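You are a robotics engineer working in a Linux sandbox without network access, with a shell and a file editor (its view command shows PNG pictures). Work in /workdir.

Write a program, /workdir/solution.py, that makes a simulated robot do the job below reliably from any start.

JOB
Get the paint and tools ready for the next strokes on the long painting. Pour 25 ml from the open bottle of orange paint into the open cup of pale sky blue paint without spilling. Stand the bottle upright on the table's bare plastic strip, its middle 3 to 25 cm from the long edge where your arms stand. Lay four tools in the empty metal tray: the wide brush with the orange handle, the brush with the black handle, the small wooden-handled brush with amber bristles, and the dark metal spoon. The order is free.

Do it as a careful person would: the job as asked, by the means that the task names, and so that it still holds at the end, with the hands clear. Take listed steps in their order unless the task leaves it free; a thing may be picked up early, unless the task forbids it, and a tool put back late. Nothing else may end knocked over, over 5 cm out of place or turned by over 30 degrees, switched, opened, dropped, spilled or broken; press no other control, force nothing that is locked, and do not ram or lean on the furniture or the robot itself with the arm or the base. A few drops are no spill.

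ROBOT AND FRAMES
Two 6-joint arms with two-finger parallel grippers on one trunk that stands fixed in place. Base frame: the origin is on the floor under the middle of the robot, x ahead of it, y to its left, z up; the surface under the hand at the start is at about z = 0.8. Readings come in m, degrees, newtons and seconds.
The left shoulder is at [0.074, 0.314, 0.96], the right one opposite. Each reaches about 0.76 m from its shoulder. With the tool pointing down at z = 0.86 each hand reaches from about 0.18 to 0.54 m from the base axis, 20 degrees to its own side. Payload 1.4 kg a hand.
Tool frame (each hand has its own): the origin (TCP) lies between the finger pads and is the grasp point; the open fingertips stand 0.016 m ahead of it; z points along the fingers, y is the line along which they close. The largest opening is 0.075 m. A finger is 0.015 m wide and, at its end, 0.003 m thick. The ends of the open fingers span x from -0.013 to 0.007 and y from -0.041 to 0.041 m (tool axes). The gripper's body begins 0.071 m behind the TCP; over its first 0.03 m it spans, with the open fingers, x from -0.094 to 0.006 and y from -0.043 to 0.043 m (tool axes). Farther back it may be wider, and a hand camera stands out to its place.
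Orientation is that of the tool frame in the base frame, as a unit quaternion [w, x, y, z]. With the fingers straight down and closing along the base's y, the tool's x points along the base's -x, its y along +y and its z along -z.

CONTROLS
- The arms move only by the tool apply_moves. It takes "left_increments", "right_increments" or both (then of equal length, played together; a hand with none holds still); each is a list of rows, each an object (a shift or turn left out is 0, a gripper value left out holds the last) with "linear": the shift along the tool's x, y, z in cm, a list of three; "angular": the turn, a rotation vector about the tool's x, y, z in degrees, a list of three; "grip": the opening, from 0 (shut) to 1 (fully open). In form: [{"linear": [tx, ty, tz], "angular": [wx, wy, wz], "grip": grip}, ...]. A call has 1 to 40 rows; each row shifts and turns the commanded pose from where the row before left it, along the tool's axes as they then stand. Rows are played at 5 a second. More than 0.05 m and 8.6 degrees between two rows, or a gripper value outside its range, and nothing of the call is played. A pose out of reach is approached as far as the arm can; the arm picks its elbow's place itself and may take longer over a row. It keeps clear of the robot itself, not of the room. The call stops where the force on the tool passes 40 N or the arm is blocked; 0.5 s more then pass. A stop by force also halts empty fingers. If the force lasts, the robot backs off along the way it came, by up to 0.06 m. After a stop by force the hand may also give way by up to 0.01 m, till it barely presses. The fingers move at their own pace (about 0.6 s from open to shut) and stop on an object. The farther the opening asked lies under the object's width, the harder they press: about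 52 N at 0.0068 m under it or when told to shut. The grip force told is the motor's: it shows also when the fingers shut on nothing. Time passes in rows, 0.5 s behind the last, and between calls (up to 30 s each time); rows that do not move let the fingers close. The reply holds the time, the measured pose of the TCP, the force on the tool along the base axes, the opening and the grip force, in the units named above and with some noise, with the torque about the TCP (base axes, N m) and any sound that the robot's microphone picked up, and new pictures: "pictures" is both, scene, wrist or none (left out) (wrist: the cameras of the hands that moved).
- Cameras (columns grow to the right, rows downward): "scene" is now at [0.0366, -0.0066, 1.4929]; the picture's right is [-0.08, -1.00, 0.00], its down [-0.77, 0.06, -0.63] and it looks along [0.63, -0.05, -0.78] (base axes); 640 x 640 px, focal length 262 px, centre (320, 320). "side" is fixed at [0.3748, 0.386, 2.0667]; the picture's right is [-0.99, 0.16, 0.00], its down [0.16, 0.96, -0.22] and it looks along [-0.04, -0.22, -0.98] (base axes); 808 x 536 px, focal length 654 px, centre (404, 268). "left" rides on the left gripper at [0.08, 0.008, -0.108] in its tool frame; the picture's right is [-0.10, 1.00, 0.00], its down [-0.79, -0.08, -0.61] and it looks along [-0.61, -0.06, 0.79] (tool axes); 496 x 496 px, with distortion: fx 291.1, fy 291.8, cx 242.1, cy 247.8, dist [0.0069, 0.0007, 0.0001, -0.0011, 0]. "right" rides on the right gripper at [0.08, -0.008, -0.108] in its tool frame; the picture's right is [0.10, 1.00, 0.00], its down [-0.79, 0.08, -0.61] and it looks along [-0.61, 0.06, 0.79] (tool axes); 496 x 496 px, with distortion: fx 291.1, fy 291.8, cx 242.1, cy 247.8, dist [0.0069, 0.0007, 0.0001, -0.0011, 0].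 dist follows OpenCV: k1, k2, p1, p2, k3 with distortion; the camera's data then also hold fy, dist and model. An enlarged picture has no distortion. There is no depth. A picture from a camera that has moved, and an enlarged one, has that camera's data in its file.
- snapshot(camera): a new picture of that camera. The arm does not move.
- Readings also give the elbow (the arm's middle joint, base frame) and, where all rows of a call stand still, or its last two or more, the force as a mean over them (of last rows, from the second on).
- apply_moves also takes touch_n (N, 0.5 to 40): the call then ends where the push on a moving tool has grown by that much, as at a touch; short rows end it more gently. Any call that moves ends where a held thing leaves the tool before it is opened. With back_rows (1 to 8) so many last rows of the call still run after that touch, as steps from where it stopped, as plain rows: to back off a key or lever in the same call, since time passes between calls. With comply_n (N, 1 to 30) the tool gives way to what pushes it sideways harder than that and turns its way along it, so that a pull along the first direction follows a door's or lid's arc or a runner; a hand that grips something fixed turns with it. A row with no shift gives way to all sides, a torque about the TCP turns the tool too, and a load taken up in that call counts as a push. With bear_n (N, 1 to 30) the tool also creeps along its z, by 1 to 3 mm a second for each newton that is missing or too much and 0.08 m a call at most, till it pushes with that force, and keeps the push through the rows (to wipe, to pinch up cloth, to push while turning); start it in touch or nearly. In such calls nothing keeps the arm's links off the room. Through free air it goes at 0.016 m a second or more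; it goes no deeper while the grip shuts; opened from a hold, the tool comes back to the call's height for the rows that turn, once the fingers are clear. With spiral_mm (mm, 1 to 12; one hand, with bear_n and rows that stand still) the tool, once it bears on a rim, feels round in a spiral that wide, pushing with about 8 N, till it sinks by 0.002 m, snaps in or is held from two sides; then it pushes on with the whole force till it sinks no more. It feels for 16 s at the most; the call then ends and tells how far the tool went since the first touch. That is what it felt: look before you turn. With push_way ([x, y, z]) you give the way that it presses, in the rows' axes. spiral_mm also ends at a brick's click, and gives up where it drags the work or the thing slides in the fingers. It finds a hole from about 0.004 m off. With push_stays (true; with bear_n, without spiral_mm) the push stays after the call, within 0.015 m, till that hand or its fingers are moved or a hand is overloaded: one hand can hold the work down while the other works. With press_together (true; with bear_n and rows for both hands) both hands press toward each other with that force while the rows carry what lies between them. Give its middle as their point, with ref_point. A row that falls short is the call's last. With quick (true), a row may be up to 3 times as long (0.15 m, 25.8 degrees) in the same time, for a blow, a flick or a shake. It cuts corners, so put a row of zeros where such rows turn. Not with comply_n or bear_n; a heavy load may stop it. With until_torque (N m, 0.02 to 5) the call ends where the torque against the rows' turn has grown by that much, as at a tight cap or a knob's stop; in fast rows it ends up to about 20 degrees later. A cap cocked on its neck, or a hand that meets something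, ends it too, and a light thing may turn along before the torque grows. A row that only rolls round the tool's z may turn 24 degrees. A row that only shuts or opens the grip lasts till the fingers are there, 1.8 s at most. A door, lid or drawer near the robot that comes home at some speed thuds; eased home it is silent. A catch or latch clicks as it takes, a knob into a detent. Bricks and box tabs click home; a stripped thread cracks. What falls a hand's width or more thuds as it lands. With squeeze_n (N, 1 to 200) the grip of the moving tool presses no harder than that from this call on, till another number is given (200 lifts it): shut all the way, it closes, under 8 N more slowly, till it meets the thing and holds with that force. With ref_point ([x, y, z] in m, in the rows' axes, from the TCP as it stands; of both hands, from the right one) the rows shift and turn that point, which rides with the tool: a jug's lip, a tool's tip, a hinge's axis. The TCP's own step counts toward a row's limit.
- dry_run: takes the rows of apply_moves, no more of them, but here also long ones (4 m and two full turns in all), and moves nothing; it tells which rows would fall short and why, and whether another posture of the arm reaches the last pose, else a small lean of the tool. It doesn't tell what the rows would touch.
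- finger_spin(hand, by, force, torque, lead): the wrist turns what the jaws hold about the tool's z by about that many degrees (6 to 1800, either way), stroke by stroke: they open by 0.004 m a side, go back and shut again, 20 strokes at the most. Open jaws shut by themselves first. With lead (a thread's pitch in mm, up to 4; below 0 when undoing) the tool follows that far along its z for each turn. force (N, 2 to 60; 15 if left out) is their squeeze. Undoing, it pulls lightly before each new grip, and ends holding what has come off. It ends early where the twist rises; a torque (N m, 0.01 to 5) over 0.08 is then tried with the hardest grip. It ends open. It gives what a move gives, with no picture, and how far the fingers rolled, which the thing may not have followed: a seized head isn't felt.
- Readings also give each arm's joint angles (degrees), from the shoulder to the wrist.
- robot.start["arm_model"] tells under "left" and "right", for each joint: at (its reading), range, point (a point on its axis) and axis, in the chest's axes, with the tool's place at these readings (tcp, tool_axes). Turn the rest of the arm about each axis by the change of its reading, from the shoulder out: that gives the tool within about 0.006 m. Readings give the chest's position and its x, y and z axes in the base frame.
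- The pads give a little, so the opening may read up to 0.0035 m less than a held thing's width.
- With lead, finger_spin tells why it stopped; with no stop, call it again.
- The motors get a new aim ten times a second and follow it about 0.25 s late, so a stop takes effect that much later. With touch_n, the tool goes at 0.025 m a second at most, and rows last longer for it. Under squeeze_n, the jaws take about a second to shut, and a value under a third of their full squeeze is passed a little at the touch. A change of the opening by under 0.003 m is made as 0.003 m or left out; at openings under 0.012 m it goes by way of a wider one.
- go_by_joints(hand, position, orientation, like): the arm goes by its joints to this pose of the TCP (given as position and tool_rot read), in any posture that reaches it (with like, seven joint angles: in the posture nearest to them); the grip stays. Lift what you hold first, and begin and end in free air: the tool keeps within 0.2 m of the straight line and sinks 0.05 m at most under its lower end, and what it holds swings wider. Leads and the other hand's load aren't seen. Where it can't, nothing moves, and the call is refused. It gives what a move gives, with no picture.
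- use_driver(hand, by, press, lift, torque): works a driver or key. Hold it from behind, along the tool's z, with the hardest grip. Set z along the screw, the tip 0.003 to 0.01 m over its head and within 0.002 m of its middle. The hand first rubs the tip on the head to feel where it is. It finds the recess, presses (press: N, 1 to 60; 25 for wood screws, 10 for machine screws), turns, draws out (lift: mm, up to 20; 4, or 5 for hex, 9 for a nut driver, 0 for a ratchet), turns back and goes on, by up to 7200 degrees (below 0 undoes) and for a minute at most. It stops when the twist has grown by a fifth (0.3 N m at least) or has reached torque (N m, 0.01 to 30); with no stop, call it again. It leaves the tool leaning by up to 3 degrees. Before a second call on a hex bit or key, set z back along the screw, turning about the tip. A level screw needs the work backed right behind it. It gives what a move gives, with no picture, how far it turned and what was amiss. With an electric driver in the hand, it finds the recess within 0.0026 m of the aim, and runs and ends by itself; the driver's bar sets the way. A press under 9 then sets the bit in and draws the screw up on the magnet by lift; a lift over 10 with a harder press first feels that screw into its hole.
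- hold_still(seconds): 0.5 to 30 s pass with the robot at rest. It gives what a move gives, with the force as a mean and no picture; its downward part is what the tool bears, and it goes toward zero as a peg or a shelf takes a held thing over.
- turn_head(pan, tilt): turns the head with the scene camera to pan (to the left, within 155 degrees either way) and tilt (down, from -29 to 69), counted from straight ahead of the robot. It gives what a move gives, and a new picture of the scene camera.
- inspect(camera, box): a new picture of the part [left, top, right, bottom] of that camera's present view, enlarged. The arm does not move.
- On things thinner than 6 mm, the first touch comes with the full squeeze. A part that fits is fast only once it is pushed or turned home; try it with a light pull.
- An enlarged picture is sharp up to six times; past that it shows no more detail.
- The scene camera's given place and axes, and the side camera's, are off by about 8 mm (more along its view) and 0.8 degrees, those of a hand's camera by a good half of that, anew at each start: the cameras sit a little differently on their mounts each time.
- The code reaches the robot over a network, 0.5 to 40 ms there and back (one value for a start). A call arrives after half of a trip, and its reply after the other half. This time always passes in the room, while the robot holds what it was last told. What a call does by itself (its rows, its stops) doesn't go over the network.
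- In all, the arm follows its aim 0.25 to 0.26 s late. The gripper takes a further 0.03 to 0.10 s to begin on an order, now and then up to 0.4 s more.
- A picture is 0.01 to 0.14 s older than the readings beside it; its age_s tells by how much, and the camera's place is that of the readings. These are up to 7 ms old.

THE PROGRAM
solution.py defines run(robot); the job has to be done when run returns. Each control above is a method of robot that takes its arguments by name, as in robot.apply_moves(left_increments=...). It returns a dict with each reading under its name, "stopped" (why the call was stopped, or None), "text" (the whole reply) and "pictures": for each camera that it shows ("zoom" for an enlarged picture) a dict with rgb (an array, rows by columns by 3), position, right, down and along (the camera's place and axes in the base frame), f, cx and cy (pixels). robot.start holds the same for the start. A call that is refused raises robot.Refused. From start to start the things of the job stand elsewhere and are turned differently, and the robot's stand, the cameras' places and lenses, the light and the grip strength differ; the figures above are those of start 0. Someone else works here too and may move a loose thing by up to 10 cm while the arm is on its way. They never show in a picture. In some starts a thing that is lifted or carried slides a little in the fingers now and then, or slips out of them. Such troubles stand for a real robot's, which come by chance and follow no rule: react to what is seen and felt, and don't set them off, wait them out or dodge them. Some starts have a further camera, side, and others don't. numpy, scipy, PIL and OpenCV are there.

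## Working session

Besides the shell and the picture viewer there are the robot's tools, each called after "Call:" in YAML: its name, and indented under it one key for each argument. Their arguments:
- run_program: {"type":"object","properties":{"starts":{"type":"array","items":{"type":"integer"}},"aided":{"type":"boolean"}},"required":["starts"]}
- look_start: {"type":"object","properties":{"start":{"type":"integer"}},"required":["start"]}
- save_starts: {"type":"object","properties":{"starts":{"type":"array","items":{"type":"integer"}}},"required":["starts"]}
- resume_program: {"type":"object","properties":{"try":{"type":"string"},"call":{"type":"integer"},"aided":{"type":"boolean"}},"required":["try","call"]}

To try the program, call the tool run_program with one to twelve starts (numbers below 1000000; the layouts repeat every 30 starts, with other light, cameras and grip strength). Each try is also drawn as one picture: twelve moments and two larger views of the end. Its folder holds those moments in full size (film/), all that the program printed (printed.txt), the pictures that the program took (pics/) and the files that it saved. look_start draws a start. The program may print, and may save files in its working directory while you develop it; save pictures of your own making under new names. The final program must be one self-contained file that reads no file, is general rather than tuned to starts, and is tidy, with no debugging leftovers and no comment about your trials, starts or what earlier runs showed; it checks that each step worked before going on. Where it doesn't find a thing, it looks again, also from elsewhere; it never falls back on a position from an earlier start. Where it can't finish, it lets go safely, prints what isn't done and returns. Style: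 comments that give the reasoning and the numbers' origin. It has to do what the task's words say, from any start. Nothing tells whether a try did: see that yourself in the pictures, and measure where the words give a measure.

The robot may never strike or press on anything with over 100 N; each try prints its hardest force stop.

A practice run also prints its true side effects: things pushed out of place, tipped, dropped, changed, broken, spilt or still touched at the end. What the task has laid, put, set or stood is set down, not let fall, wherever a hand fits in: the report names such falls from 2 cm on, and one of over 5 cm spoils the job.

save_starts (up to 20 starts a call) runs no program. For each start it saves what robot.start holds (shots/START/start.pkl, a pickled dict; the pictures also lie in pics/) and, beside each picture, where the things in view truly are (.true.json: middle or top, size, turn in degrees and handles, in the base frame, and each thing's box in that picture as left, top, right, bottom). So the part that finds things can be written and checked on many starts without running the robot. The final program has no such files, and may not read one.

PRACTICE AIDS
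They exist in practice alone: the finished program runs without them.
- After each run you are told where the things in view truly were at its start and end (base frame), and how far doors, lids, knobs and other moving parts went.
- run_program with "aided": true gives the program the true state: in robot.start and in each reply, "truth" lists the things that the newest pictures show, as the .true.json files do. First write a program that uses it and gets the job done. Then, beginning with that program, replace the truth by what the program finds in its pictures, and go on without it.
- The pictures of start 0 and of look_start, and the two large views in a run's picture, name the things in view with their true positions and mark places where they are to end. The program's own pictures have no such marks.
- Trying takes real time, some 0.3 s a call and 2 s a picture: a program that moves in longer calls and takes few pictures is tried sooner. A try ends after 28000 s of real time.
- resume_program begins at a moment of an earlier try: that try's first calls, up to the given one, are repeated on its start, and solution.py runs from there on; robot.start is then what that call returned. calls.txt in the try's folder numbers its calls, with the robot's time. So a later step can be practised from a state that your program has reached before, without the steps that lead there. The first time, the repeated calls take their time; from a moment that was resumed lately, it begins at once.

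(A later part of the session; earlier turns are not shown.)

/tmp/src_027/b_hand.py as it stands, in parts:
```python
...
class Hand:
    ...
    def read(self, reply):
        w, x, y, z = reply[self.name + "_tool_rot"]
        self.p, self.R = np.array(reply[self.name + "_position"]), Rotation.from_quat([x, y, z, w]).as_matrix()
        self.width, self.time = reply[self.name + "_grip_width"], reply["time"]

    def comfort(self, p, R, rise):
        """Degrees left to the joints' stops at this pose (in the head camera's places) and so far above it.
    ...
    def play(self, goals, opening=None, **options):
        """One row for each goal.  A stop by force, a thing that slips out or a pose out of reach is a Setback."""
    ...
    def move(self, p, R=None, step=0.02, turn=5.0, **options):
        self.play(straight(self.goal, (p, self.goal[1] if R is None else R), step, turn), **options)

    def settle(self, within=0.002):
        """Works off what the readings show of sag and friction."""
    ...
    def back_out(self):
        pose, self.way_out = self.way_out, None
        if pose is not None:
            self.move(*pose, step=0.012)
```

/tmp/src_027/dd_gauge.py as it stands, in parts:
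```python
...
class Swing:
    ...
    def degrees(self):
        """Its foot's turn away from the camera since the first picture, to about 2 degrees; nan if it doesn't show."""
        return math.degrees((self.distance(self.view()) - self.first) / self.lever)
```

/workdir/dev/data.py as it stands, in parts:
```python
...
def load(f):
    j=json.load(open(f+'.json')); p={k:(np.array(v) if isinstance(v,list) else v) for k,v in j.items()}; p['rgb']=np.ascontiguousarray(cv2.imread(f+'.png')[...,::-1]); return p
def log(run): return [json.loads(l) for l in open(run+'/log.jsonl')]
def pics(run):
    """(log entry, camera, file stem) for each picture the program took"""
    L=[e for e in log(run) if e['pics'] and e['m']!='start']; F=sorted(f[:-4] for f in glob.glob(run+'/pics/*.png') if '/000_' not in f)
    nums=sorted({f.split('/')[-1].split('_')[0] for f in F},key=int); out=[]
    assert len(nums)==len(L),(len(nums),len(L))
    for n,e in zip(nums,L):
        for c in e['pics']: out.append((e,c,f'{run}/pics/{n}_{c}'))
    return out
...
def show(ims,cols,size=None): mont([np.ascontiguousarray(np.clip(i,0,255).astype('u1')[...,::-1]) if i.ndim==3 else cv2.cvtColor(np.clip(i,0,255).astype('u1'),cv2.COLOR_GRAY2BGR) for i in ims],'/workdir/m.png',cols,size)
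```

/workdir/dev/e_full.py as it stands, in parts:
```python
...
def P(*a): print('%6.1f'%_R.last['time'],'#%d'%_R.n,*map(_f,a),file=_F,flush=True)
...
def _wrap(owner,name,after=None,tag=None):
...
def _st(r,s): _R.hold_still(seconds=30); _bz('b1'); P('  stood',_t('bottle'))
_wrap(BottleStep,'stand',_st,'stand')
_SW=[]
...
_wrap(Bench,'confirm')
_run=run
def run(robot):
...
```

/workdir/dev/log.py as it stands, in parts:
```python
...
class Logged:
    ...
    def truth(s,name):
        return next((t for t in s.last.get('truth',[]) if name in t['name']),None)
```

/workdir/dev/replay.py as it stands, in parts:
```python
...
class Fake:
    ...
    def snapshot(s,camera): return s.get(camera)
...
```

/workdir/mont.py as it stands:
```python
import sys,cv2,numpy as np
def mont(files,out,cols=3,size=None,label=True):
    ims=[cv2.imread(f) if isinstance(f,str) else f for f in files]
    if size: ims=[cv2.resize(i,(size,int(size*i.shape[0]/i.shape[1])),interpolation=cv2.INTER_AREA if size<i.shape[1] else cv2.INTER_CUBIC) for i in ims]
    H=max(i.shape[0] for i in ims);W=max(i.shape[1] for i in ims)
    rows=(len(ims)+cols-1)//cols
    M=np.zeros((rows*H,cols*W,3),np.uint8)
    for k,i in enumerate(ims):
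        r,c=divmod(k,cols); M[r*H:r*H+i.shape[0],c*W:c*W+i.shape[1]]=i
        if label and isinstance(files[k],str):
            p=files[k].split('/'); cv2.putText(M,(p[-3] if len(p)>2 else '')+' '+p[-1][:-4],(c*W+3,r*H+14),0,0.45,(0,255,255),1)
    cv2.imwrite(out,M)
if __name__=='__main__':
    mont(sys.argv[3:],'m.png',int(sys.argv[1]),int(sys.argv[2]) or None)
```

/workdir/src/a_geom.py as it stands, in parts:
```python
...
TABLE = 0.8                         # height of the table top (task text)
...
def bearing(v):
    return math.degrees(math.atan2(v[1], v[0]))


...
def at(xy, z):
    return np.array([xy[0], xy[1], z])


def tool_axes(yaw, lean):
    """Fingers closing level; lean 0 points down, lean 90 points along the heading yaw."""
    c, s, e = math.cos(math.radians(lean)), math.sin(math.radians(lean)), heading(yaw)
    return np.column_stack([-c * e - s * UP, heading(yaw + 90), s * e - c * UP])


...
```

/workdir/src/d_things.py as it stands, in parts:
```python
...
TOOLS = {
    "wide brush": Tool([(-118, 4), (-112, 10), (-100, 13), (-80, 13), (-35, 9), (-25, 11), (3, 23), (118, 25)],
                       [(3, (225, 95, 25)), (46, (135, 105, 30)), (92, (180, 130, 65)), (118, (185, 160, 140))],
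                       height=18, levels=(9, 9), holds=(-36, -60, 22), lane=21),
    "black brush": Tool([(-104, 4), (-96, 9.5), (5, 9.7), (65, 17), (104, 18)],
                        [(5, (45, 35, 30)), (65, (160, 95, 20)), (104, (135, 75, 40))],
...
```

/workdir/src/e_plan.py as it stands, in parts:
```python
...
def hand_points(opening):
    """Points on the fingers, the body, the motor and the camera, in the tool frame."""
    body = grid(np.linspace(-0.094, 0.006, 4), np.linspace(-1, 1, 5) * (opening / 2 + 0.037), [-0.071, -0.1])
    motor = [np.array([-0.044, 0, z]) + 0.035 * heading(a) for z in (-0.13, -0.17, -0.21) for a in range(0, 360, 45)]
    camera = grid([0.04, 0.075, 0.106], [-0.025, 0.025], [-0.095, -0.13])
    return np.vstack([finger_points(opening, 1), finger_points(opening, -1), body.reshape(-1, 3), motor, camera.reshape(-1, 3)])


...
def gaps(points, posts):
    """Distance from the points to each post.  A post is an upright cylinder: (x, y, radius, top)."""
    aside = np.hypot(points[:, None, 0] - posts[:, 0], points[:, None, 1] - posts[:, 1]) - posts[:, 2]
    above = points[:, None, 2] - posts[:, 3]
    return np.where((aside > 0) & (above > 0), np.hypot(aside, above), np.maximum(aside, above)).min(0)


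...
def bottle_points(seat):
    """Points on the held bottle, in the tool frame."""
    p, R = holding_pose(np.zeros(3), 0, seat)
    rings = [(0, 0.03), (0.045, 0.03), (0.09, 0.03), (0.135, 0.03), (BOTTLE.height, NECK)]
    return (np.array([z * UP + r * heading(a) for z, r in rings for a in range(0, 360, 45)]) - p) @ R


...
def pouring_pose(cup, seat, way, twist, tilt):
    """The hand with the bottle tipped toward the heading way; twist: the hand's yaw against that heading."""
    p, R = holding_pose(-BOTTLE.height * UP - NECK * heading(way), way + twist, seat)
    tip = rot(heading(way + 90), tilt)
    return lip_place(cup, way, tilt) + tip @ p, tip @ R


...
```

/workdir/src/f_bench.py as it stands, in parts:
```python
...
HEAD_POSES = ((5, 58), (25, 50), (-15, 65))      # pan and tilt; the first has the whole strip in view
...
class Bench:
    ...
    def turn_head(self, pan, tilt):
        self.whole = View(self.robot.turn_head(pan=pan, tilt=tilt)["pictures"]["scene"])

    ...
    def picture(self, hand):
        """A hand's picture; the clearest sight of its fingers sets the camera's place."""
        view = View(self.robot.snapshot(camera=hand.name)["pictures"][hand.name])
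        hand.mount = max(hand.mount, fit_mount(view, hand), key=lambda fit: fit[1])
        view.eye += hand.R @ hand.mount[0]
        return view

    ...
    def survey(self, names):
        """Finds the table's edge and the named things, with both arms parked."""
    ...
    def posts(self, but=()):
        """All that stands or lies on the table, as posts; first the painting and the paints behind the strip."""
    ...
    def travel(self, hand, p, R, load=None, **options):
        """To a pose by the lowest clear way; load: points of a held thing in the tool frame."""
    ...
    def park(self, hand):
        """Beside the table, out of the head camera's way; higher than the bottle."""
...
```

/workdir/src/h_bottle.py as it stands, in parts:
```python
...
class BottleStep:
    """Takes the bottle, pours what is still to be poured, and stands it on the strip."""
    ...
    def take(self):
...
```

```bash
cd /workdir && ls runs | tr '\n' ' '; ls runs/029_start40 | head -20; grep -il "spil" runs/*/*.txt | head; tail -3 runs/029_start40/calls.txt; cat dev/data.py; tail -1 runs/029_start40/log.jsonl | head -c 2500
```

```text
003_start1 004_start1 005_start1 006_start1 007_start1 008_start1 009_start1 010_start1 010_start14 010_start15 010_start16 010_start2 010_start5 010_start7 010_start9 011_start1 012_start16 013_start16 014_start0 014_start3 015_start10 015_start12 015_start17 015_start20 015_start23 015_start26 015_start28 015_start29 015_start4 015_start6 016_start0 017_start0 018_start0 018_start12 019_start10 019_start12 019_start17 019_start3 020_start10 020_start17 020_start3 021_start1 021_start14 022_start11 022_start13 022_start18 022_start19 022_start21 022_start22 022_start24 022_start8 023_start11 023_start19 023_start24 024_start25 024_start27 024_start31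 024_start33 024_start35 024_start38 024_start48 024_start49 025_start24 025_start27 025_start48 025_start49 026_start0 027_start27 027_start38 027_start40 027_start41 027_start42 027_start43 027_start44 027_start48 028_start0 029_start27 029_start38 029_start40 029_start42 029_start43 029_start45 calls.txt
film
film.png
log.jsonl
notes.txt
pics
printed.txt
solution.py
376 368.2 s inspect
377 368.2 s inspect
378 368.2 s inspect
import sys,json,glob,os,numpy as np,cv2
sys.path[:0]=['/workdir','/workdir/dev']
from mont import mont
np.set_printoptions(precision=4,suppress=True,linewidth=200)
def load(f):
    j=json.load(open(f+'.json')); p={k:(np.array(v) if isinstance(v,list) else v) for k,v in j.items()}; p['rgb']=np.ascontiguousarray(cv2.imread(f+'.png')[...,::-1]); return p
def log(run): return [json.loads(l) for l in open(run+'/log.jsonl')]
def pics(run):
    """(log entry, camera, file stem) for each picture the program took"""
    L=[e for e in log(run) if e['pics'] and e['m']!='start']; F=sorted(f[:-4] for f in glob.glob(run+'/pics/*.png') if '/000_' not in f)
    nums=sorted({f.split('/')[-1].split('_')[0] for f in F},key=int); out=[]
    assert len(nums)==len(L),(len(nums),len(L))
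    for n,e in zip(nums,L):
        for c in e['pics']: out.append((e,c,f'{run}/pics/{n}_{c}'))
    return out
NAME=dict(bottle='orange squeeze bottle',cup='sky blue paint cup',wide='wide orange brush',black='black mop brush',small='small amber brush',spoon='old spoon',tray='metal drip tray',cap='orange nozzle cap',strip='bare front strip')
def truth(e): return {k:t for t in e.get('truth',[]) for k,n in NAME.items() if t['name']==n}
def lib(*parts):
    ns={}
    exec(compile('\n'.join(open(f).read() for f in sorted(glob.glob('/workdir/src/*.py')) if not parts or os.path.basename(f)[0] in parts),'lib','exec'),ns); return ns
def show(ims,cols,size=None): mont([np.ascontiguousarray(np.clip(i,0,255).astype('u1')[...,::-1]) if i.ndim==3 else cv2.cvtColor(np.clip(i,0,255).astype('u1'),cv2.COLOR_GRAY2BGR) for i in ims],'/workdir/m.png',cols,size)
{"n": 378, "m": "inspect", "tag": "survey", "k": {"camera": "scene", "box": [386, 274, 576, 439]}, "pics": ["zoom"], "stopped": null, "3.37 times; it has an f, cx and cy of its own": "", "truth": [{"name": "orange squeeze bottle", "centre": [0.445, 0.084, 0.879], "size": [0.06, 0.06, 0.158], "yaw": 62.0, "tilt": 0, "foot_top_z": [0.8, 0.958]}, {"name": "sky blue paint cup", "centre": [0.514, 0.222, 0.847], "size": [0.079, 0.079, 0.094], "yaw": 21.0, "tilt": 0, "foot_top_z": [0.8, 0.894]}, {"name": "bare front strip", "top": [0.46, 0.081, 0.8], "size": [1.16, 0.25], "yaw": -90.0}, {"name": "wide orange brush", "centre": [0.484, -0.12, 0.813], "size": [0.236, 0.05, 0.018], "yaw": -3.0, "tilt": 3, "foot_top_z": [0.803, 0.824]}, {"name": "metal drip tray", "centre": [0.476, -0.134, 0.811], "size": [0.305, 0.215, 0.022], "yaw": 0.0, "tilt": 0, "foot_top_z": [0.8, 0.823]}, {"name": "black mop brush", "centre": [0.472, -0.171, 0.814], "size":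 [0.21, 0.038, 0.021], "yaw": -9.0, "tilt": 4, "foot_top_z": [0.799, 0.83]}, {"name": "small amber brush", "centre": [0.435, -0.206, 0.808], "size": [0.164, 0.028, 0.008], "yaw": 177.0, "tilt": 4, "foot_top_z": [0.803, 0.814]}, {"name": "old spoon", "centre": [0.436, -0.072, 0.807], "size": [0.155, 0.039, 0.011], "yaw": 174.0, "tilt": 4, "foot_top_z": [0.795, 0.818]}, {"name": "orange nozzle tip", "centre": [0.45, 0.5, 0.851], "size": [0.01, 0.009, 0.011], "yaw": -90.0, "tilt": 0, "foot_top_z": [0.846, 0.857]}, {"name": "orange nozzle cap", "centre": [0.45, 0.5, 0.826], "size": [0.041, 0.041, 0.053], "yaw": -90.0, "tilt": 0, "foot_top_z": [0.8, 0.853]}, {"name": "sky blue cup lid", "centre": [0.53, 0.6, 0.803], "size": [0.086, 0.086, 0.007], "yaw": -90.0, "tilt": 0, "foot_top_z": [0.8, 0.807]}]}
```

```bash
cd /workdir && python3 - <<'E'
s=open('dev/e_full.py').read()
head=s[:s.index('_run=run')]
head=head.replace("_wrap(BottleStep,'stand',_st,'stand')","")
open('dev/e_empty.py','w').write(head+'''
def empty(robot,bench,b):
    b.take(); b.hand.back_out(); hand=b.hand; posts=bench.posts(); pts=np.vstack([hand_points(0.06),bottle_points(b.seat)]); best=None
    for x in (0.1,0.16):
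      for y in (0.0,0.1,0.2):
        spot=np.array([bench.edge+x,y])
        for way in range(-180,180,15):
            for twist in range(-90,91,15):
                poses=[pouring_pose(spot,b.seat,way,twist,t) for t in (40,70,100,125)]
                ease=min(hand.comfort(p,R,0.02) for p,R in poses)
                if ease>4:
                    clear=min(min(gaps(pts@R.T+p,posts).min(),(pts@R.T+p)[:,2].min()-TABLE) for p,R in poses)
                    m=min(ease,15)+500*min(clear,0.03)
                    if best is None or m>best[0]: best=m,spot,way,twist,ease,clear
    P('empty',best); cup=bench.place['cup']; _,spot,b.way,b.twist=best[:4]; b.aim=hand.offset
    pose=lambda t:(lambda p,R:(p+b.aim,R))(*pouring_pose(spot,b.seat,b.way,b.twist,t))
    bench.travel(hand,*pose(40),b.load)
    for t in range(50,126,5): hand.move(*pose(t),turn=3)
    hand.settle(); robot.hold_still(seconds=30); robot.hold_still(seconds=30); robot.snapshot(camera='left'); robot.snapshot(camera='scene')
    for t in range(120,39,-10): hand.move(*pose(t),turn=6)
    robot.hold_still(seconds=3); robot.snapshot(camera='left')
def run(robot):
    global _F,_R; _F=open('notes.txt','w'); _R=robot=Logged(robot); robot.start=robot.hold_still(seconds=0.5)
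    bench=Bench(robot); b=BottleStep(bench); bench.turn_head(*HEAD_POSES[0])
    for hand in bench.hands:
        bench.picture(hand)
        if hand.p[2]<0.95: hand.way_out = at(hand.p, 1.0), tool_axes(bearing(-hand.R[:, 0]), 15)
    for hand in bench.hands: bench.park(hand)
    bench.survey(["tray","bottle",*TOOLS]); bench.place['cup']=np.array(robot.truth('blue paint cup')['centre'][:2])
    empty(robot,bench,b)
''')
E
./build e_empty
```

```text
(no output)
```

Call:
run_program:
  starts: [40]
  aided: true

```text
start 40: the program ran to its end; ended at 135 s after 66 calls; force stops 0; side effects: bottle orange tipped; spilled 286 ml or g; bottle orange is still touched; something was spilt; picture: runs/030_start40/film.png
truly, at the start (base frame, m): orange squeeze bottle middle [0.535, 0.343, 0.879], turned 76.0 degrees; sky blue paint cup middle [0.514, 0.222, 0.847], turned 21.0 degrees; bare front strip top [0.46, 0.081, 0.8], turned -90.0 degrees; wide orange brush middle [0.471, 0.115, 0.809], turned 0.0 degrees; metal drip tray middle [0.475, -0.13, 0.811], turned 0.0 degrees; black mop brush middle [0.471, 0.036, 0.81], turned 0.0 degrees; small amber brush middle [0.416, -0.377, 0.804], turned 151.0 degrees; old spoon middle [0.412, 0.315, 0.803], turned 104.0 degrees; orange nozzle tip middle [0.45, 0.5, 0.851], turned -90.0 degrees; orange nozzle cap middle [0.45, 0.5, 0.826], turned -90.0 degrees; sky blue cup lid middle [0.53, 0.6, 0.803], turned -90.0 degrees; canvas riser middle [0.78, -0.192, 0.83], turned -76.0 degrees; aqua cup lid middle [0.723, 0.613, 0.886], turned 10.0 degrees; aqua paint cup middle [0.723, 0.613, 0.843], turned 10.0 degrees
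truly, at the end (base frame, m): orange squeeze bottle middle [0.43, 0.062, 0.959], turned 11.0 degrees; sky blue paint cup middle [0.514, 0.222, 0.847], turned 21.0 degrees; bare front strip top [0.46, 0.081, 0.8], turned -90.0 degrees; wide orange brush middle [0.471, 0.115, 0.809], turned 0.0 degrees; metal drip tray middle [0.475, -0.13, 0.811], turned 0.0 degrees; black mop brush middle [0.471, 0.036, 0.81], turned -4.0 degrees; small amber brush middle [0.416, -0.377, 0.804], turned 151.0 degrees; old spoon middle [0.412, 0.315, 0.803], turned 104.0 degrees; canvas riser middle [0.78, -0.192, 0.83], turned -76.0 degrees
```

```bash
cd /workdir && cat runs/030_start40/notes.txt | tail -4; ./py - <<'E'
from data import *
P=pics('runs/030_start40'); show([load(f)['rgb'] for e,c,f in P[-3:]],3,(496,496))
E
for s in 27 38 40 42 43 45; do tail -5 runs/029_start$s/calls.txt | tr '\n' ';'; echo; done
```

```text
  28.8 #23   bottle [-4.998  0.891  0.695] 0.936 TRUE [0.535, 0.343, 0.879] y76.0 t0
  32.6 #28   bottle [-0.123  1.121 -0.512] 0.889 TRUE [0.535, 0.343, 0.879] y76.0 t0
  36.5 #31   taken 0.057 (69 0.085 0.002) [-4.842 12.597  2.516]
  37.8 #32 empty (30.000 [0.408 0.   ] -120 30 25.663 0.060)
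419 394.3 s inspect;420 397.2 s apply_moves;421 397.3 s inspect;422 397.3 s inspect;423 397.3 s inspect;
418 392.0 s inspect;419 396.5 s apply_moves;420 396.5 s inspect;421 396.5 s inspect;422 396.6 s inspect;
374 364.0 s inspect;375 368.2 s apply_moves;376 368.2 s inspect;377 368.2 s inspect;378 368.2 s inspect;
386 370.8 s inspect;387 375.4 s apply_moves;388 375.4 s inspect;389 375.4 s inspect;390 375.5 s inspect;
380 373.2 s inspect;381 377.4 s apply_moves;382 377.4 s inspect;383 377.4 s inspect;384 377.5 s inspect;
367 363.2 s inspect;368 366.8 s apply_moves;369 366.8 s inspect;370 366.9 s inspect;371 366.9 s inspect;Traceback (most recent call last):
  File "<stdin>", line 2, in <module>
  File "/workdir/dev/data.py", line 21, in show
    def show(ims,cols,size=None): mont([np.ascontiguousarray(np.clip(i,0,255).astype('u1')[...,::-1]) if i.ndim==3 else cv2.cvtColor(np.clip(i,0,255).astype('u1'),cv2.COLOR_GRAY2BGR) for i in ims],'/workdir/m.png',cols,size)
                                  ~~~~^^^^^^^^^^^^^^^^^^^^^^^^^^^^^^^^^^^^^^^^^^^^^^^^^^^^^^^^^^^^^^^^^^^^^^^^^^^^^^^^^^^^^^^^^^^^^^^^^^^^^^^^^^^^^^^^^^^^^^^^^^^^^^^^^^^^^^^^^^^^^^^^^^^^^^^^^^^^^^^^^^^^^^^^^^^^^^^^^^^^^^^^^^
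  File "/workdir/mont.py", line 4, in mont
    if size: ims=[cv2.resize(i,(size,int(size*i.shape[0]/i.shape[1])),interpolation=cv2.INTER_AREA if size<i.shape[1] else cv2.INTER_CUBIC) for i in ims]
                                         ~~~~~~~~~~~~~~~^~~~~~~~~~~
TypeError: unsupported operand type(s) for /: 'tuple' and 'int'
```

Call:
resume_program:
  try: "029_start40"
  call: 378
  aided: true

```text
start 40: the program crashed; ended at 466 s after 68 calls; force stops 0; side effects: bottle orange tipped; spilled 259 ml or g; bottle orange is still touched; something was spilt; picture: runs/031_start40/film.png
truly, at the start (base frame, m): orange squeeze bottle middle [0.535, 0.343, 0.879], turned 76.0 degrees; sky blue paint cup middle [0.514, 0.222, 0.847], turned 21.0 degrees; bare front strip top [0.46, 0.081, 0.8], turned -90.0 degrees; wide orange brush middle [0.471, 0.115, 0.809], turned 0.0 degrees; metal drip tray middle [0.475, -0.13, 0.811], turned 0.0 degrees; black mop brush middle [0.471, 0.036, 0.81], turned 0.0 degrees; small amber brush middle [0.416, -0.377, 0.804], turned 151.0 degrees; old spoon middle [0.412, 0.315, 0.803], turned 104.0 degrees; orange nozzle tip middle [0.45, 0.5, 0.851], turned -90.0 degrees; orange nozzle cap middle [0.45, 0.5, 0.826], turned -90.0 degrees; sky blue cup lid middle [0.53, 0.6, 0.803], turned -90.0 degrees; canvas riser middle [0.78, -0.192, 0.83], turned -76.0 degrees; aqua cup lid middle [0.723, 0.613, 0.886], turned 10.0 degrees; aqua paint cup middle [0.723, 0.613, 0.843], turned 10.0 degrees
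truly, at the end (base frame, m): orange squeeze bottle middle [0.436, 0.041, 1.002], turned -65.0 degrees; sky blue paint cup middle [0.514, 0.222, 0.847], turned 21.0 degrees; bare front strip top [0.46, 0.081, 0.8], turned -90.0 degrees; wide orange brush middle [0.484, -0.12, 0.813], turned -3.0 degrees; metal drip tray middle [0.476, -0.134, 0.811], turned 0.0 degrees; black mop brush middle [0.472, -0.171, 0.814], turned -9.0 degrees; small amber brush middle [0.435, -0.206, 0.808], turned 177.0 degrees; old spoon middle [0.436, -0.072, 0.807], turned 174.0 degrees; canvas riser middle [0.78, -0.193, 0.831], turned -76.0 degrees
Traceback (most recent call last):
  File "solution.py", line 1688, in run
    empty(robot,bench,b)
    ~~~~~^^^^^^^^^^^^^^^
  File "solution.py", line 1677, in empty
    hand.settle(); robot.hold_still(seconds=30); robot.hold_still(seconds=30); robot.snapshot(camera='left'); robot.snapshot(camera='scene')
                   ~~~~~~~~~~~~~~~~^^^^^^^^^^^^
  File "solution.py", line 1588, in call
    r=getattr(s._r,m)(**k); s.n+=1; s._w(m,k,r); s.last={**s.last,**r}; return r
Refused: the controller broke the call off; the robot may have moved
```

```bash
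cd /workdir && tail -6 runs/031_start40/calls.txt; tail -16 runs/030_start40/calls.txt; cat runs/031_start40/notes.txt | tail -2; ./py - <<'E'
from data import *
P=pics('runs/030_start40'); show([load(f)['rgb'] for e,c,f in P[-3:]],3,496)
E
```

```text
440 449.8 s apply_moves
441 450.7 s apply_moves
442 451.6 s apply_moves
443 452.5 s apply_moves
444 453.6 s apply_moves
445 454.5 s apply_moves
51 62.5 s apply_moves
52 93.0 s hold_still
53 123.6 s hold_still
54 123.6 s snapshot
55 123.6 s snapshot
56 124.3 s apply_moves
57 125.2 s apply_moves
58 126.1 s apply_moves
59 127.0 s apply_moves
60 128.0 s apply_moves
61 128.9 s apply_moves
62 129.9 s apply_moves
63 130.8 s apply_moves
64 131.7 s apply_moves
65 135.2 s hold_still
66 135.2 s snapshot
 431.9 #49   taken 0.059 (69 0.085 0.002) [-5.603  5.755  1.965]
 433.3 #50 empty (30.000 [0.408 0.   ] -135 30 15.497 0.062)
```

View /workdir/m.png

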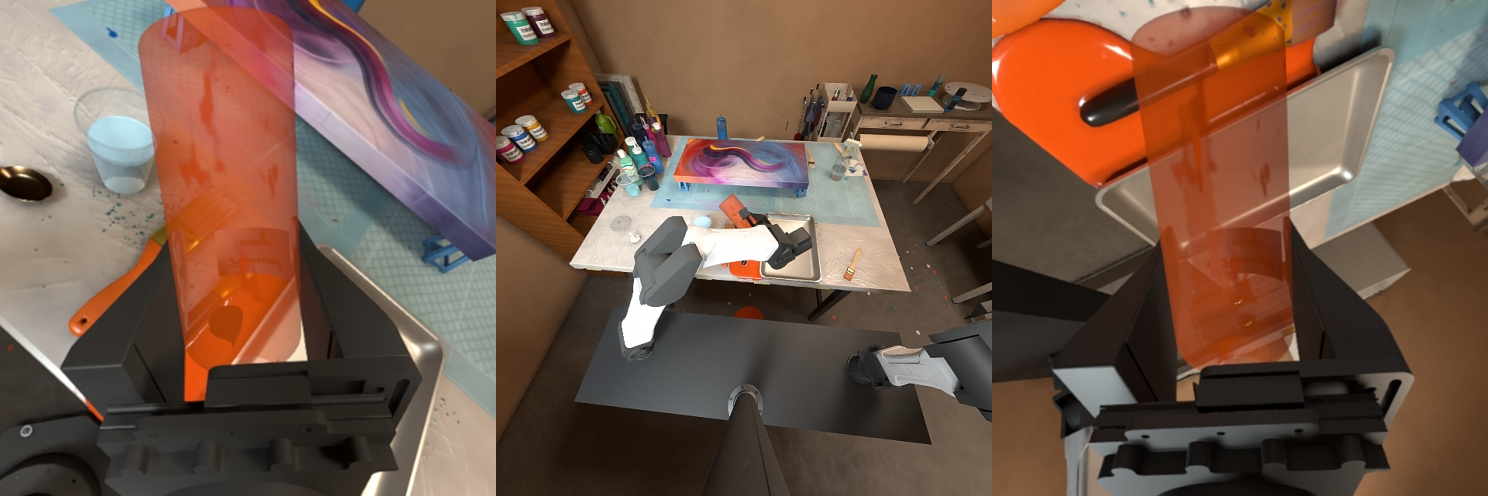

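```bash
cd /workdir && python3 - <<'E'
s=open('dev/e_empty.py').read()
a=s.index("    for t in range(50,126,5)"); b=s.index("def run(robot):")
s=s[:a]+"""    hand.play([pose(t) for t in range(45,131,5)])
    for _ in range(4): robot.hold_still(seconds=2); robot.snapshot(camera='left')
"""+s[b:]
s=s.replace("(40,70,100,125)","(40,70,100,130)")
open('dev/e_empty.py','w').write(s)
E
./build e_empty
```

```text
(no output)
```

Call:
run_program:
  starts: [27]
  aided: true

```text
start 27: the program crashed; ended at 23 s after 16 calls; force stops 0; side effects: none; picture: runs/032_start27/film.png
truly, at the start (base frame, m): orange squeeze bottle middle [0.467, 0.433, 0.879], turned 131.0 degrees; sky blue paint cup middle [0.583, 0.278, 0.847], turned -2.0 degrees; bare front strip top [0.46, 0.131, 0.8], turned -90.0 degrees; wide orange brush middle [0.436, 0.176, 0.809], turned -171.0 degrees; metal drip tray middle [0.475, -0.08, 0.811], turned 0.0 degrees; black mop brush middle [0.471, 0.086, 0.81], turned 0.0 degrees; small amber brush middle [0.417, -0.306, 0.804], turned -128.0 degrees; old spoon middle [0.429, 0.285, 0.803], turned 16.0 degrees; orange nozzle tip middle [0.45, 0.55, 0.851], turned -90.0 degrees; orange nozzle cap middle [0.45, 0.55, 0.826], turned -90.0 degrees; sky blue cup lid middle [0.53, 0.65, 0.803], turned -90.0 degrees; canvas riser middle [0.78, -0.142, 0.83], turned -76.0 degrees
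truly, at the end (base frame, m): orange squeeze bottle middle [0.467, 0.433, 0.879], turned 131.0 degrees; sky blue paint cup middle [0.583, 0.278, 0.847], turned -2.0 degrees; bare front strip top [0.46, 0.131, 0.8], turned -90.0 degrees; wide orange brush middle [0.436, 0.176, 0.809], turned -171.0 degrees; metal drip tray middle [0.475, -0.08, 0.811], turned 0.0 degrees; black mop brush middle [0.471, 0.086, 0.81], turned 0.0 degrees; small amber brush middle [0.417, -0.306, 0.804], turned -128.0 degrees; old spoon middle [0.429, 0.285, 0.803], turned 16.0 degrees; orange nozzle tip middle [0.45, 0.55, 0.851], turned -90.0 degrees; orange nozzle cap middle [0.45, 0.55, 0.826], turned -90.0 degrees; sky blue cup lid middle [0.53, 0.65, 0.803], turned -90.0 degrees; canvas riser middle [0.776, 0.424, 0.83], turned -90.0 degrees
Traceback (most recent call last):
  File "solution.py", line 1686, in run
    empty(robot,bench,b)
    ~~~~~^^^^^^^^^^^^^^^
  File "solution.py", line 1661, in empty
    b.take(); b.hand.back_out(); hand=b.hand; posts=bench.posts(); pts=np.vstack([hand_points(0.06),bottle_points(b.seat)]); best=None
    ~~~~~~^^
  File "solution.py", line 1608, in w
    try: r=f(*a,**k)
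           ~^^^^^^^^
  File "solution.py", line 1346, in take
    bench.confirm("bottle", foot, score)
    ~~~~~~~~~~~~~^^^^^^^^^^^^^^^^^^^^^^^
  File "solution.py", line 1608, in w
    try: r=f(*a,**k)
           ~^^^^^^^^
  File "solution.py", line 1107, in confirm
    raise Setback(f"the {name} needs a second look")
<run_path>.Setback: the bottle needs a second look
```

```bash
cd /workdir; ./py - <<'E'
from data import *
P=pics(sorted(glob.glob('runs/*_start27'))[-1]); show([load(f)['rgb'] for e,c,f in P[-4:]],4,350)
E
```

```text
(no output)
```

View /workdir/m.png

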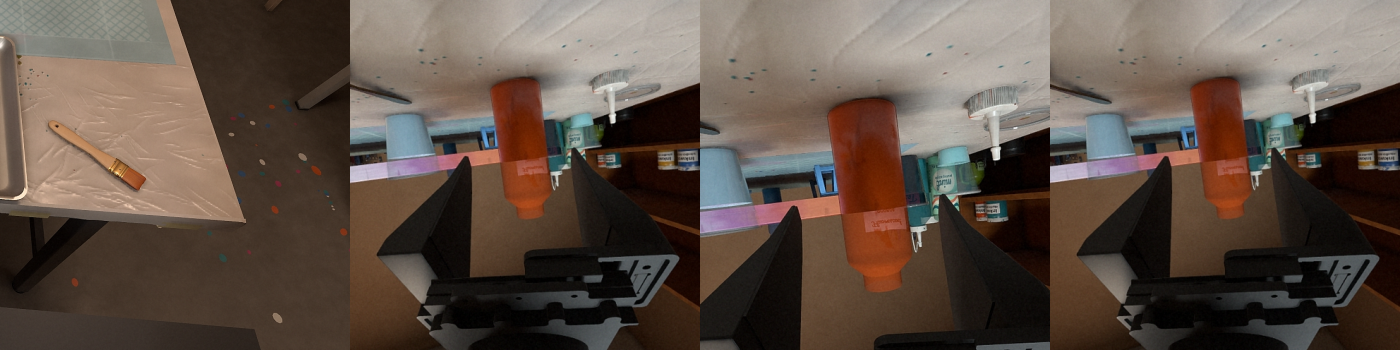

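```bash
cd /workdir && sed -i 's/^def empty(robot,bench,b):/Bench.confirm=lambda *a:None\ndef empty(robot,bench,b):/' dev/e_empty.py && ./build e_empty
```

```text
(no output)
```

Call:
run_program:
  starts: [27]
  aided: true

```text
start 27: the program ran to its end; ended at 55 s after 37 calls; force stops 0; side effects: bottle orange tipped; bottle orange is still touched; picture: runs/033_start27/film.png
truly, at the start (base frame, m): orange squeeze bottle middle [0.467, 0.433, 0.879], turned 131.0 degrees; sky blue paint cup middle [0.583, 0.278, 0.847], turned -2.0 degrees; bare front strip top [0.46, 0.131, 0.8], turned -90.0 degrees; wide orange brush middle [0.436, 0.176, 0.809], turned -171.0 degrees; metal drip tray middle [0.475, -0.08, 0.811], turned 0.0 degrees; black mop brush middle [0.471, 0.086, 0.81], turned 0.0 degrees; small amber brush middle [0.417, -0.306, 0.804], turned -128.0 degrees; old spoon middle [0.429, 0.285, 0.803], turned 16.0 degrees; orange nozzle tip middle [0.45, 0.55, 0.851], turned -90.0 degrees; orange nozzle cap middle [0.45, 0.55, 0.826], turned -90.0 degrees; sky blue cup lid middle [0.53, 0.65, 0.803], turned -90.0 degrees; canvas riser middle [0.78, -0.142, 0.83], turned -76.0 degrees
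truly, at the end (base frame, m): orange squeeze bottle middle [0.477, 0.059, 0.97], turned -46.0 degrees; sky blue paint cup middle [0.583, 0.278, 0.847], turned -2.0 degrees; bare front strip top [0.46, 0.131, 0.8], turned -90.0 degrees; wide orange brush middle [0.431, 0.158, 0.809], turned 144.0 degrees; metal drip tray middle [0.475, -0.08, 0.811], turned 0.0 degrees; black mop brush middle [0.469, 0.079, 0.81], turned -13.0 degrees; small amber brush middle [0.417, -0.306, 0.804], turned -128.0 degrees; old spoon middle [0.429, 0.285, 0.803], turned 16.0 degrees; canvas riser middle [0.78, -0.142, 0.83], turned -76.0 degrees
```

```bash
cd /workdir; ./py - <<'E'
from data import *
P=pics(sorted(glob.glob('runs/*_start27'))[-1]); show([load(f)['rgb'] for e,c,f in P[-4:]],4,350)
E
```

```text
(no output)
```

View /workdir/m.png

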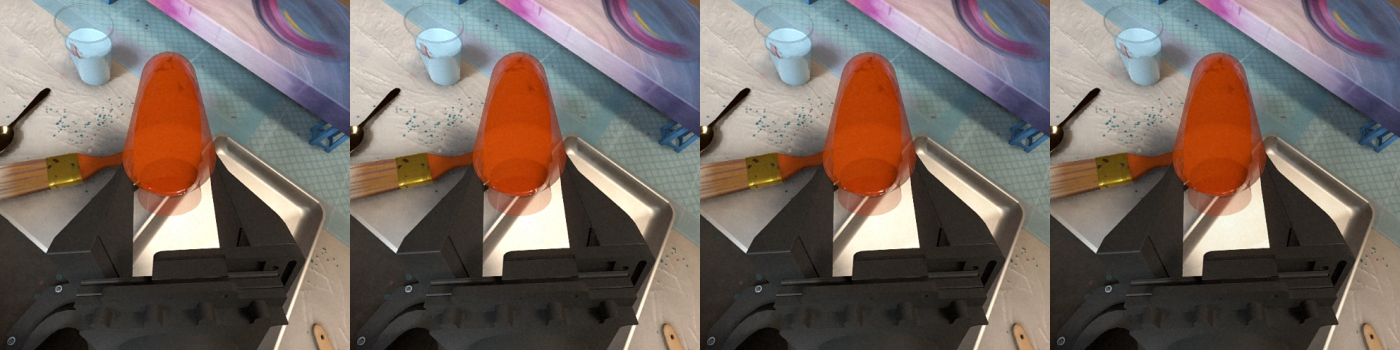

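View /workdir/runs/033_start27/film.png

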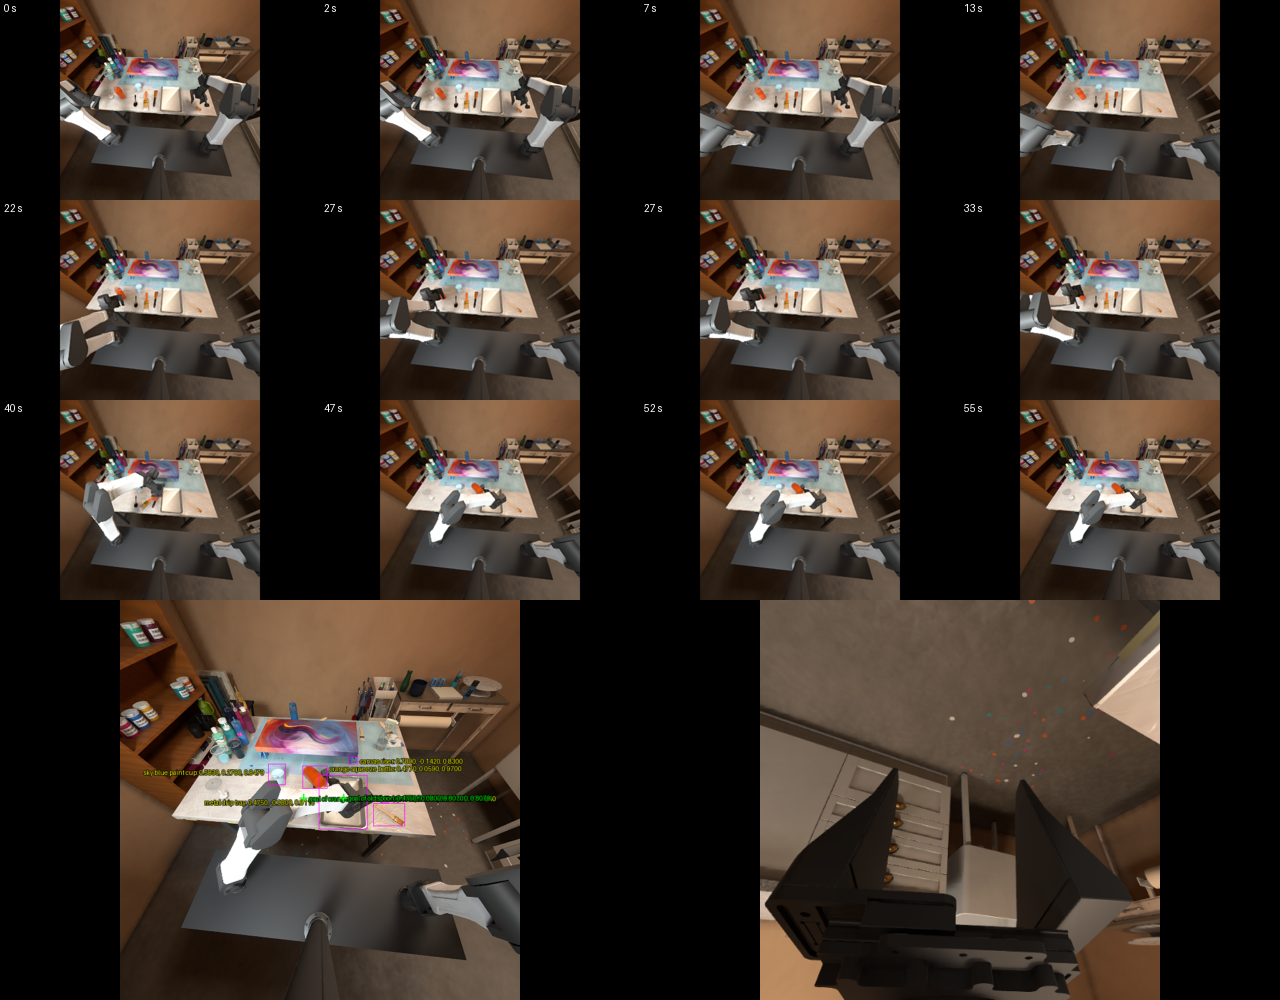

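```bash
cd /workdir && cat runs/033_start27/notes.txt; cat /tmp/w1.py; ./py /tmp/w1.py runs/033_start27 20 37 left bottle
```

```text
  12.8 #11 locate tray.87 bo.92 wi.92 bl.92 sm.93 sp.92 unseen () cap None
  21.7 #15   bottle [22.655  4.829 10.653] 0.954 TRUE [0.467, 0.433, 0.879] y131.0 t0
  25.5 #19   bottle [-1.884 -8.26  -1.056] 0.964 TRUE [0.467, 0.433, 0.879] y131.0 t0
  29.3 #24   bottle [-0.442 -3.788 -0.153] 0.903 TRUE [0.467, 0.433, 0.879] y131.0 t0
  31.5 #26   taken 0.058 (69 0.085 0.002) [20.329 -7.219  9.444]
  32.9 #27 empty (30.000 [0.384 0.   ] -120 30 20.966 0.065)
from data import *
from scipy.spatial.transform import Rotation
run=sys.argv[1]; a,b=int(sys.argv[2]),int(sys.argv[3]); h=sys.argv[4]; name=sys.argv[5]
for e in log(run):
    if a<=e['n']<=b:
        t=truth(e).get(name); s=''
        if h+'_position' in e:
            w,x,y,z=e[h+'_tool_rot']; R=Rotation.from_quat([x,y,z,w]).as_matrix()
            s='%.1f p%s z%s w%.4f g%.0f F%s'%(e['time'],np.array(e[h+'_position']),np.round(R[:,2],2),e[h+'_grip_width'],e[h+'_grip_force'],np.round(e[h+'_force']))
        print(e['n'],e['m'][:5],e['tag'][:8],s,e.get('stopped') or '',t and (t['centre'],t['yaw'],t.get('tilt')) or '',e.get('sound',''))
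20 apply take bot 26.4 p[0.4288 0.4243 0.9031] z[ 0.87  0.28 -0.41] w0.0751 g0 F[ 2.  2. -2.]  ([0.467, 0.433, 0.879], 131.0, 0) 
21 apply take bot 27.1 p[0.4258 0.4223 0.9005] z[ 0.86  0.28 -0.42] w0.0751 g0 F[ 3.  2. -1.]  ([0.467, 0.433, 0.879], 131.0, 0) 
22 apply take bot 28.6 p[0.4639 0.4357 0.8945] z[ 0.88  0.29 -0.37] w0.0751 g0 F[-4. -2.  2.]  ([0.467, 0.433, 0.879], 131.0, 0) 
23 apply take bot 29.3 p[0.467  0.4362 0.8943] z[ 0.89  0.29 -0.36] w0.0751 g0 F[-4. -0.  1.]  ([0.467, 0.433, 0.879], 131.0, 0) 
24 snaps take bot   ([0.467, 0.433, 0.879], 131.0, 0) 
25 apply take bot 30.2 p[0.4678 0.4336 0.8946] z[ 0.89  0.29 -0.36] w0.0751 g0 F[-1.  1.  2.]  ([0.467, 0.433, 0.879], 131.0, 0) 
26 apply take bot 31.5 p[0.4677 0.4335 0.8943] z[ 0.89  0.29 -0.36] w0.0578 g37 F[-0.  1.  2.]  ([0.467, 0.433, 0.879], 130.0, 0) 
27 apply  32.9 p[0.4568 0.4289 0.9092] z[ 0.86  0.28 -0.43] w0.0578 g38 F[-0.  1. -7.]  ([0.455, 0.427, 0.893], 130.0, 4) 
28 apply  40.2 p[0.428  0.0472 0.9654] z[ 0.19 -0.55 -0.82] w0.0580 g36 F[ 2.  1. -2.]  ([0.444, 0.065, 0.914], 6.0, 17) 
29 apply  44.4 p[0.4263 0.0284 0.9916] z[ 0.78  0.44 -0.45] w0.0572 g36 F[-2. 11. -3.]  ([0.477, 0.06, 0.971], -46.0, 69) 
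30 hold_  46.9 p[0.4263 0.0282 0.9918] z[ 0.78  0.44 -0.45] w0.0572 g36 F[-1.  6. -2.]  ([0.477, 0.06, 0.97], -46.0, 68) 
31 snaps    ([0.477, 0.06, 0.97], -46.0, 68) 
32 hold_  49.4 p[0.4263 0.028  0.9919] z[ 0.78  0.44 -0.45] w0.0572 g36 F[-1.  5. -4.]  ([0.477, 0.059, 0.97], -46.0, 68) 
33 snaps    ([0.477, 0.059, 0.97], -46.0, 68) 
34 hold_  52.0 p[0.4263 0.0279 0.9919] z[ 0.78  0.44 -0.45] w0.0572 g36 F[-1.  5. -2.]  ([0.477, 0.059, 0.97], -46.0, 68) 
35 snaps    ([0.477, 0.059, 0.97], -46.0, 68) 
36 hold_  54.5 p[0.4262 0.0277 0.9919] z[ 0.78  0.44 -0.45] w0.0572 g36 F[-1.  5. -2.]  ([0.477, 0.059, 0.97], -46.0, 68) 
37 snaps    ([0.477, 0.059, 0.97], -46.0, 68) 
```

```bash
cd /workdir && cat > /tmp/pv.py <<'E'
from data import *
from scipy.spatial.transform import Rotation
for run in sys.argv[1:]:
    L=log(run); k=[i for i,e in enumerate(L) if e['k'].get('squeeze_n') not in (None,200)]
    if not k: continue
    k=k[0]; Q=lambda e:Rotation.from_quat(np.roll(e['left_tool_rot'],-1)).as_matrix()
    ax=Q(L[k]).T@[0,0,1]; out=[]; last=0; z0=L[k]['left_position'][2]; g=[]
    for e in L[k+1:]:
        if 'left_tool_rot' not in e: continue
        if e['left_grip_width']>0.07: break
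        t=truth(e).get('bottle'); g.append(e['left_grip_force'])
        if not t: continue
        ht=np.degrees(np.arccos((Q(e)@ax)[2])); d=ht-t['tilt']
        if abs(d-last)>4: out.append('%d:%.0f/%d'%(e['n'],ht,t['tilt'])); last=d
    print(run[5:],'sq',L[k]['k']['squeeze_n'],'g%.0f'%np.median(g),'w%.4f'%L[k]['left_grip_width'],'rise %.0f'%(1e3*(L[k+1].get('left_position',[0,0,z0])[2]-z0)),' '.join(out))
E
./py /tmp/pv.py runs/01[2-9]* runs/02* runs/03*
```

```text
Traceback (most recent call last):
  File "/tmp/pv.py", line 4, in <module>
    L=log(run); k=[i for i,e in enumerate(L) if e['k'].get('squeeze_n') not in (None,200)]
  File "/workdir/dev/data.py", line 7, in log
    def log(run): return [json.loads(l) for l in open(run+'/log.jsonl')]
                                                 ~~~~^^^^^^^^^^^^^^^^^^
FileNotFoundError: [Errno 2] No such file or directory: 'runs/012_start16/log.jsonl'
```

```bash
cd /workdir && ./py /tmp/pv.py $(ls runs/0[123]*/log.jsonl | xargs -n1 dirname)
```

```text
018_start0 sq 40 g33 w0.0573 rise 0 109:1/5
018_start12 sq 40 g36 w0.0583 rise 0 
019_start10 sq 40 g34 w0.0578 rise 0 
019_start12 sq 40 g36 w0.0586 rise 0 
019_start17 sq 40 g33 w0.0571 rise 0 
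019_start3 sq 40 g35 w0.0564 rise 0 
020_start10 sq 40 g34 w0.0578 rise 0 
020_start17 sq 40 g32 w0.0571 rise 0 31:40/36 170:1/2
020_start3 sq 40 g35 w0.0583 rise 0 
021_start1 sq 40 g37 w0.0570 rise 19 
021_start14 sq 40 g40 w0.0572 rise 30 
022_start11 sq 40 g36 w0.0570 rise 20 
022_start13 sq 40 g41 w0.0593 rise 7 
022_start19 sq 40 g32 w0.0530 rise 20 189:41/18 200:51/21 212:59/24 218:64/23 228:67/21 256:75/24 282:83/27 292:87/91 293:41/91 295:54/91
022_start21 sq 40 g34 w0.0596 rise 9 
022_start22 sq 40 g34 w0.0591 rise 31 
022_start24 sq 40 g39 w0.0573 rise 15 
022_start8 sq 40 g37 w0.0598 rise 22 
023_start11 sq 40 g36 w0.0585 rise 22 
023_start19 sq 40 g34 w0.0590 rise 20 
023_start24 sq 40 g36 w0.0573 rise 13 30:40/36 181:3/11 184:1/13
024_start25 sq 40 g35 w0.0578 rise 13 212:39/35
024_start27 sq 40 g37 w0.0590 rise 18 419:41/37 566:3/6
024_start31 sq 40 g37 w0.0569 rise 22 
024_start33 sq 40 g37 w0.0597 rise 4 
024_start35 sq 40 g32 w0.0593 rise 12 346:2/6
024_start38 sq 40 g0 w0.0598 rise 21 216:54/0
024_start48 sq 40 g29 w0.0584 rise 22 225:42/31 259:67/52 359:7/21 361:4/23
024_start49 sq 40 g35 w0.0581 rise 22 358:6/1
025_start24 sq 40 g38 w0.0571 rise 0 
025_start27 sq 40 g38 w0.0585 rise 0 36:67/63
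025_start48 sq 40 g32 w0.0591 rise 0 58:51/42 69:4/8
025_start49 sq 40 g34 w0.0585 rise 0 47:49/40 61:4/7
027_start27 sq 40 g32 w0.0580 rise 0 223:42/37 239:53/39 409:56/36 411:18/6 413:26/4
027_start38 sq 40 g36 w0.0570 rise 0 
027_start40 sq 40 g34 w0.0583 rise 0 
027_start41 sq 40 g37 w0.0570 rise 0 
027_start42 sq 40 g32 w0.0588 rise 0 381:5/1
027_start43 sq 40 g37 w0.0570 rise 0 216:29/20 220:6/17
027_start44 sq 40 g40 w0.0570 rise 0 230:41/36 386:10/1
027_start48 sq 40 g32 w0.0587 rise 0 
029_start27 sq 40 g37 w0.0580 rise 11 223:41/37 236:52/38
029_start38 sq 40 g41 w0.0584 rise 19 400:1/5
029_start40 sq 40 g34 w0.0580 rise 12 
029_start42 sq 40 g36 w0.0588 rise 21 
029_start43 sq 40 g38 w0.0595 rise 9 
029_start45 sq 40 g38 w0.0592 rise 12 216:41/46 348:4/3 361:3/6
030_start40 sq 40 g31 w0.0572 rise 7 
031_start40 sq 40 g33 w0.0594 rise 7 
033_start27 sq 40 g36 w0.0578 rise 15 28:42/17 29:128/69
```

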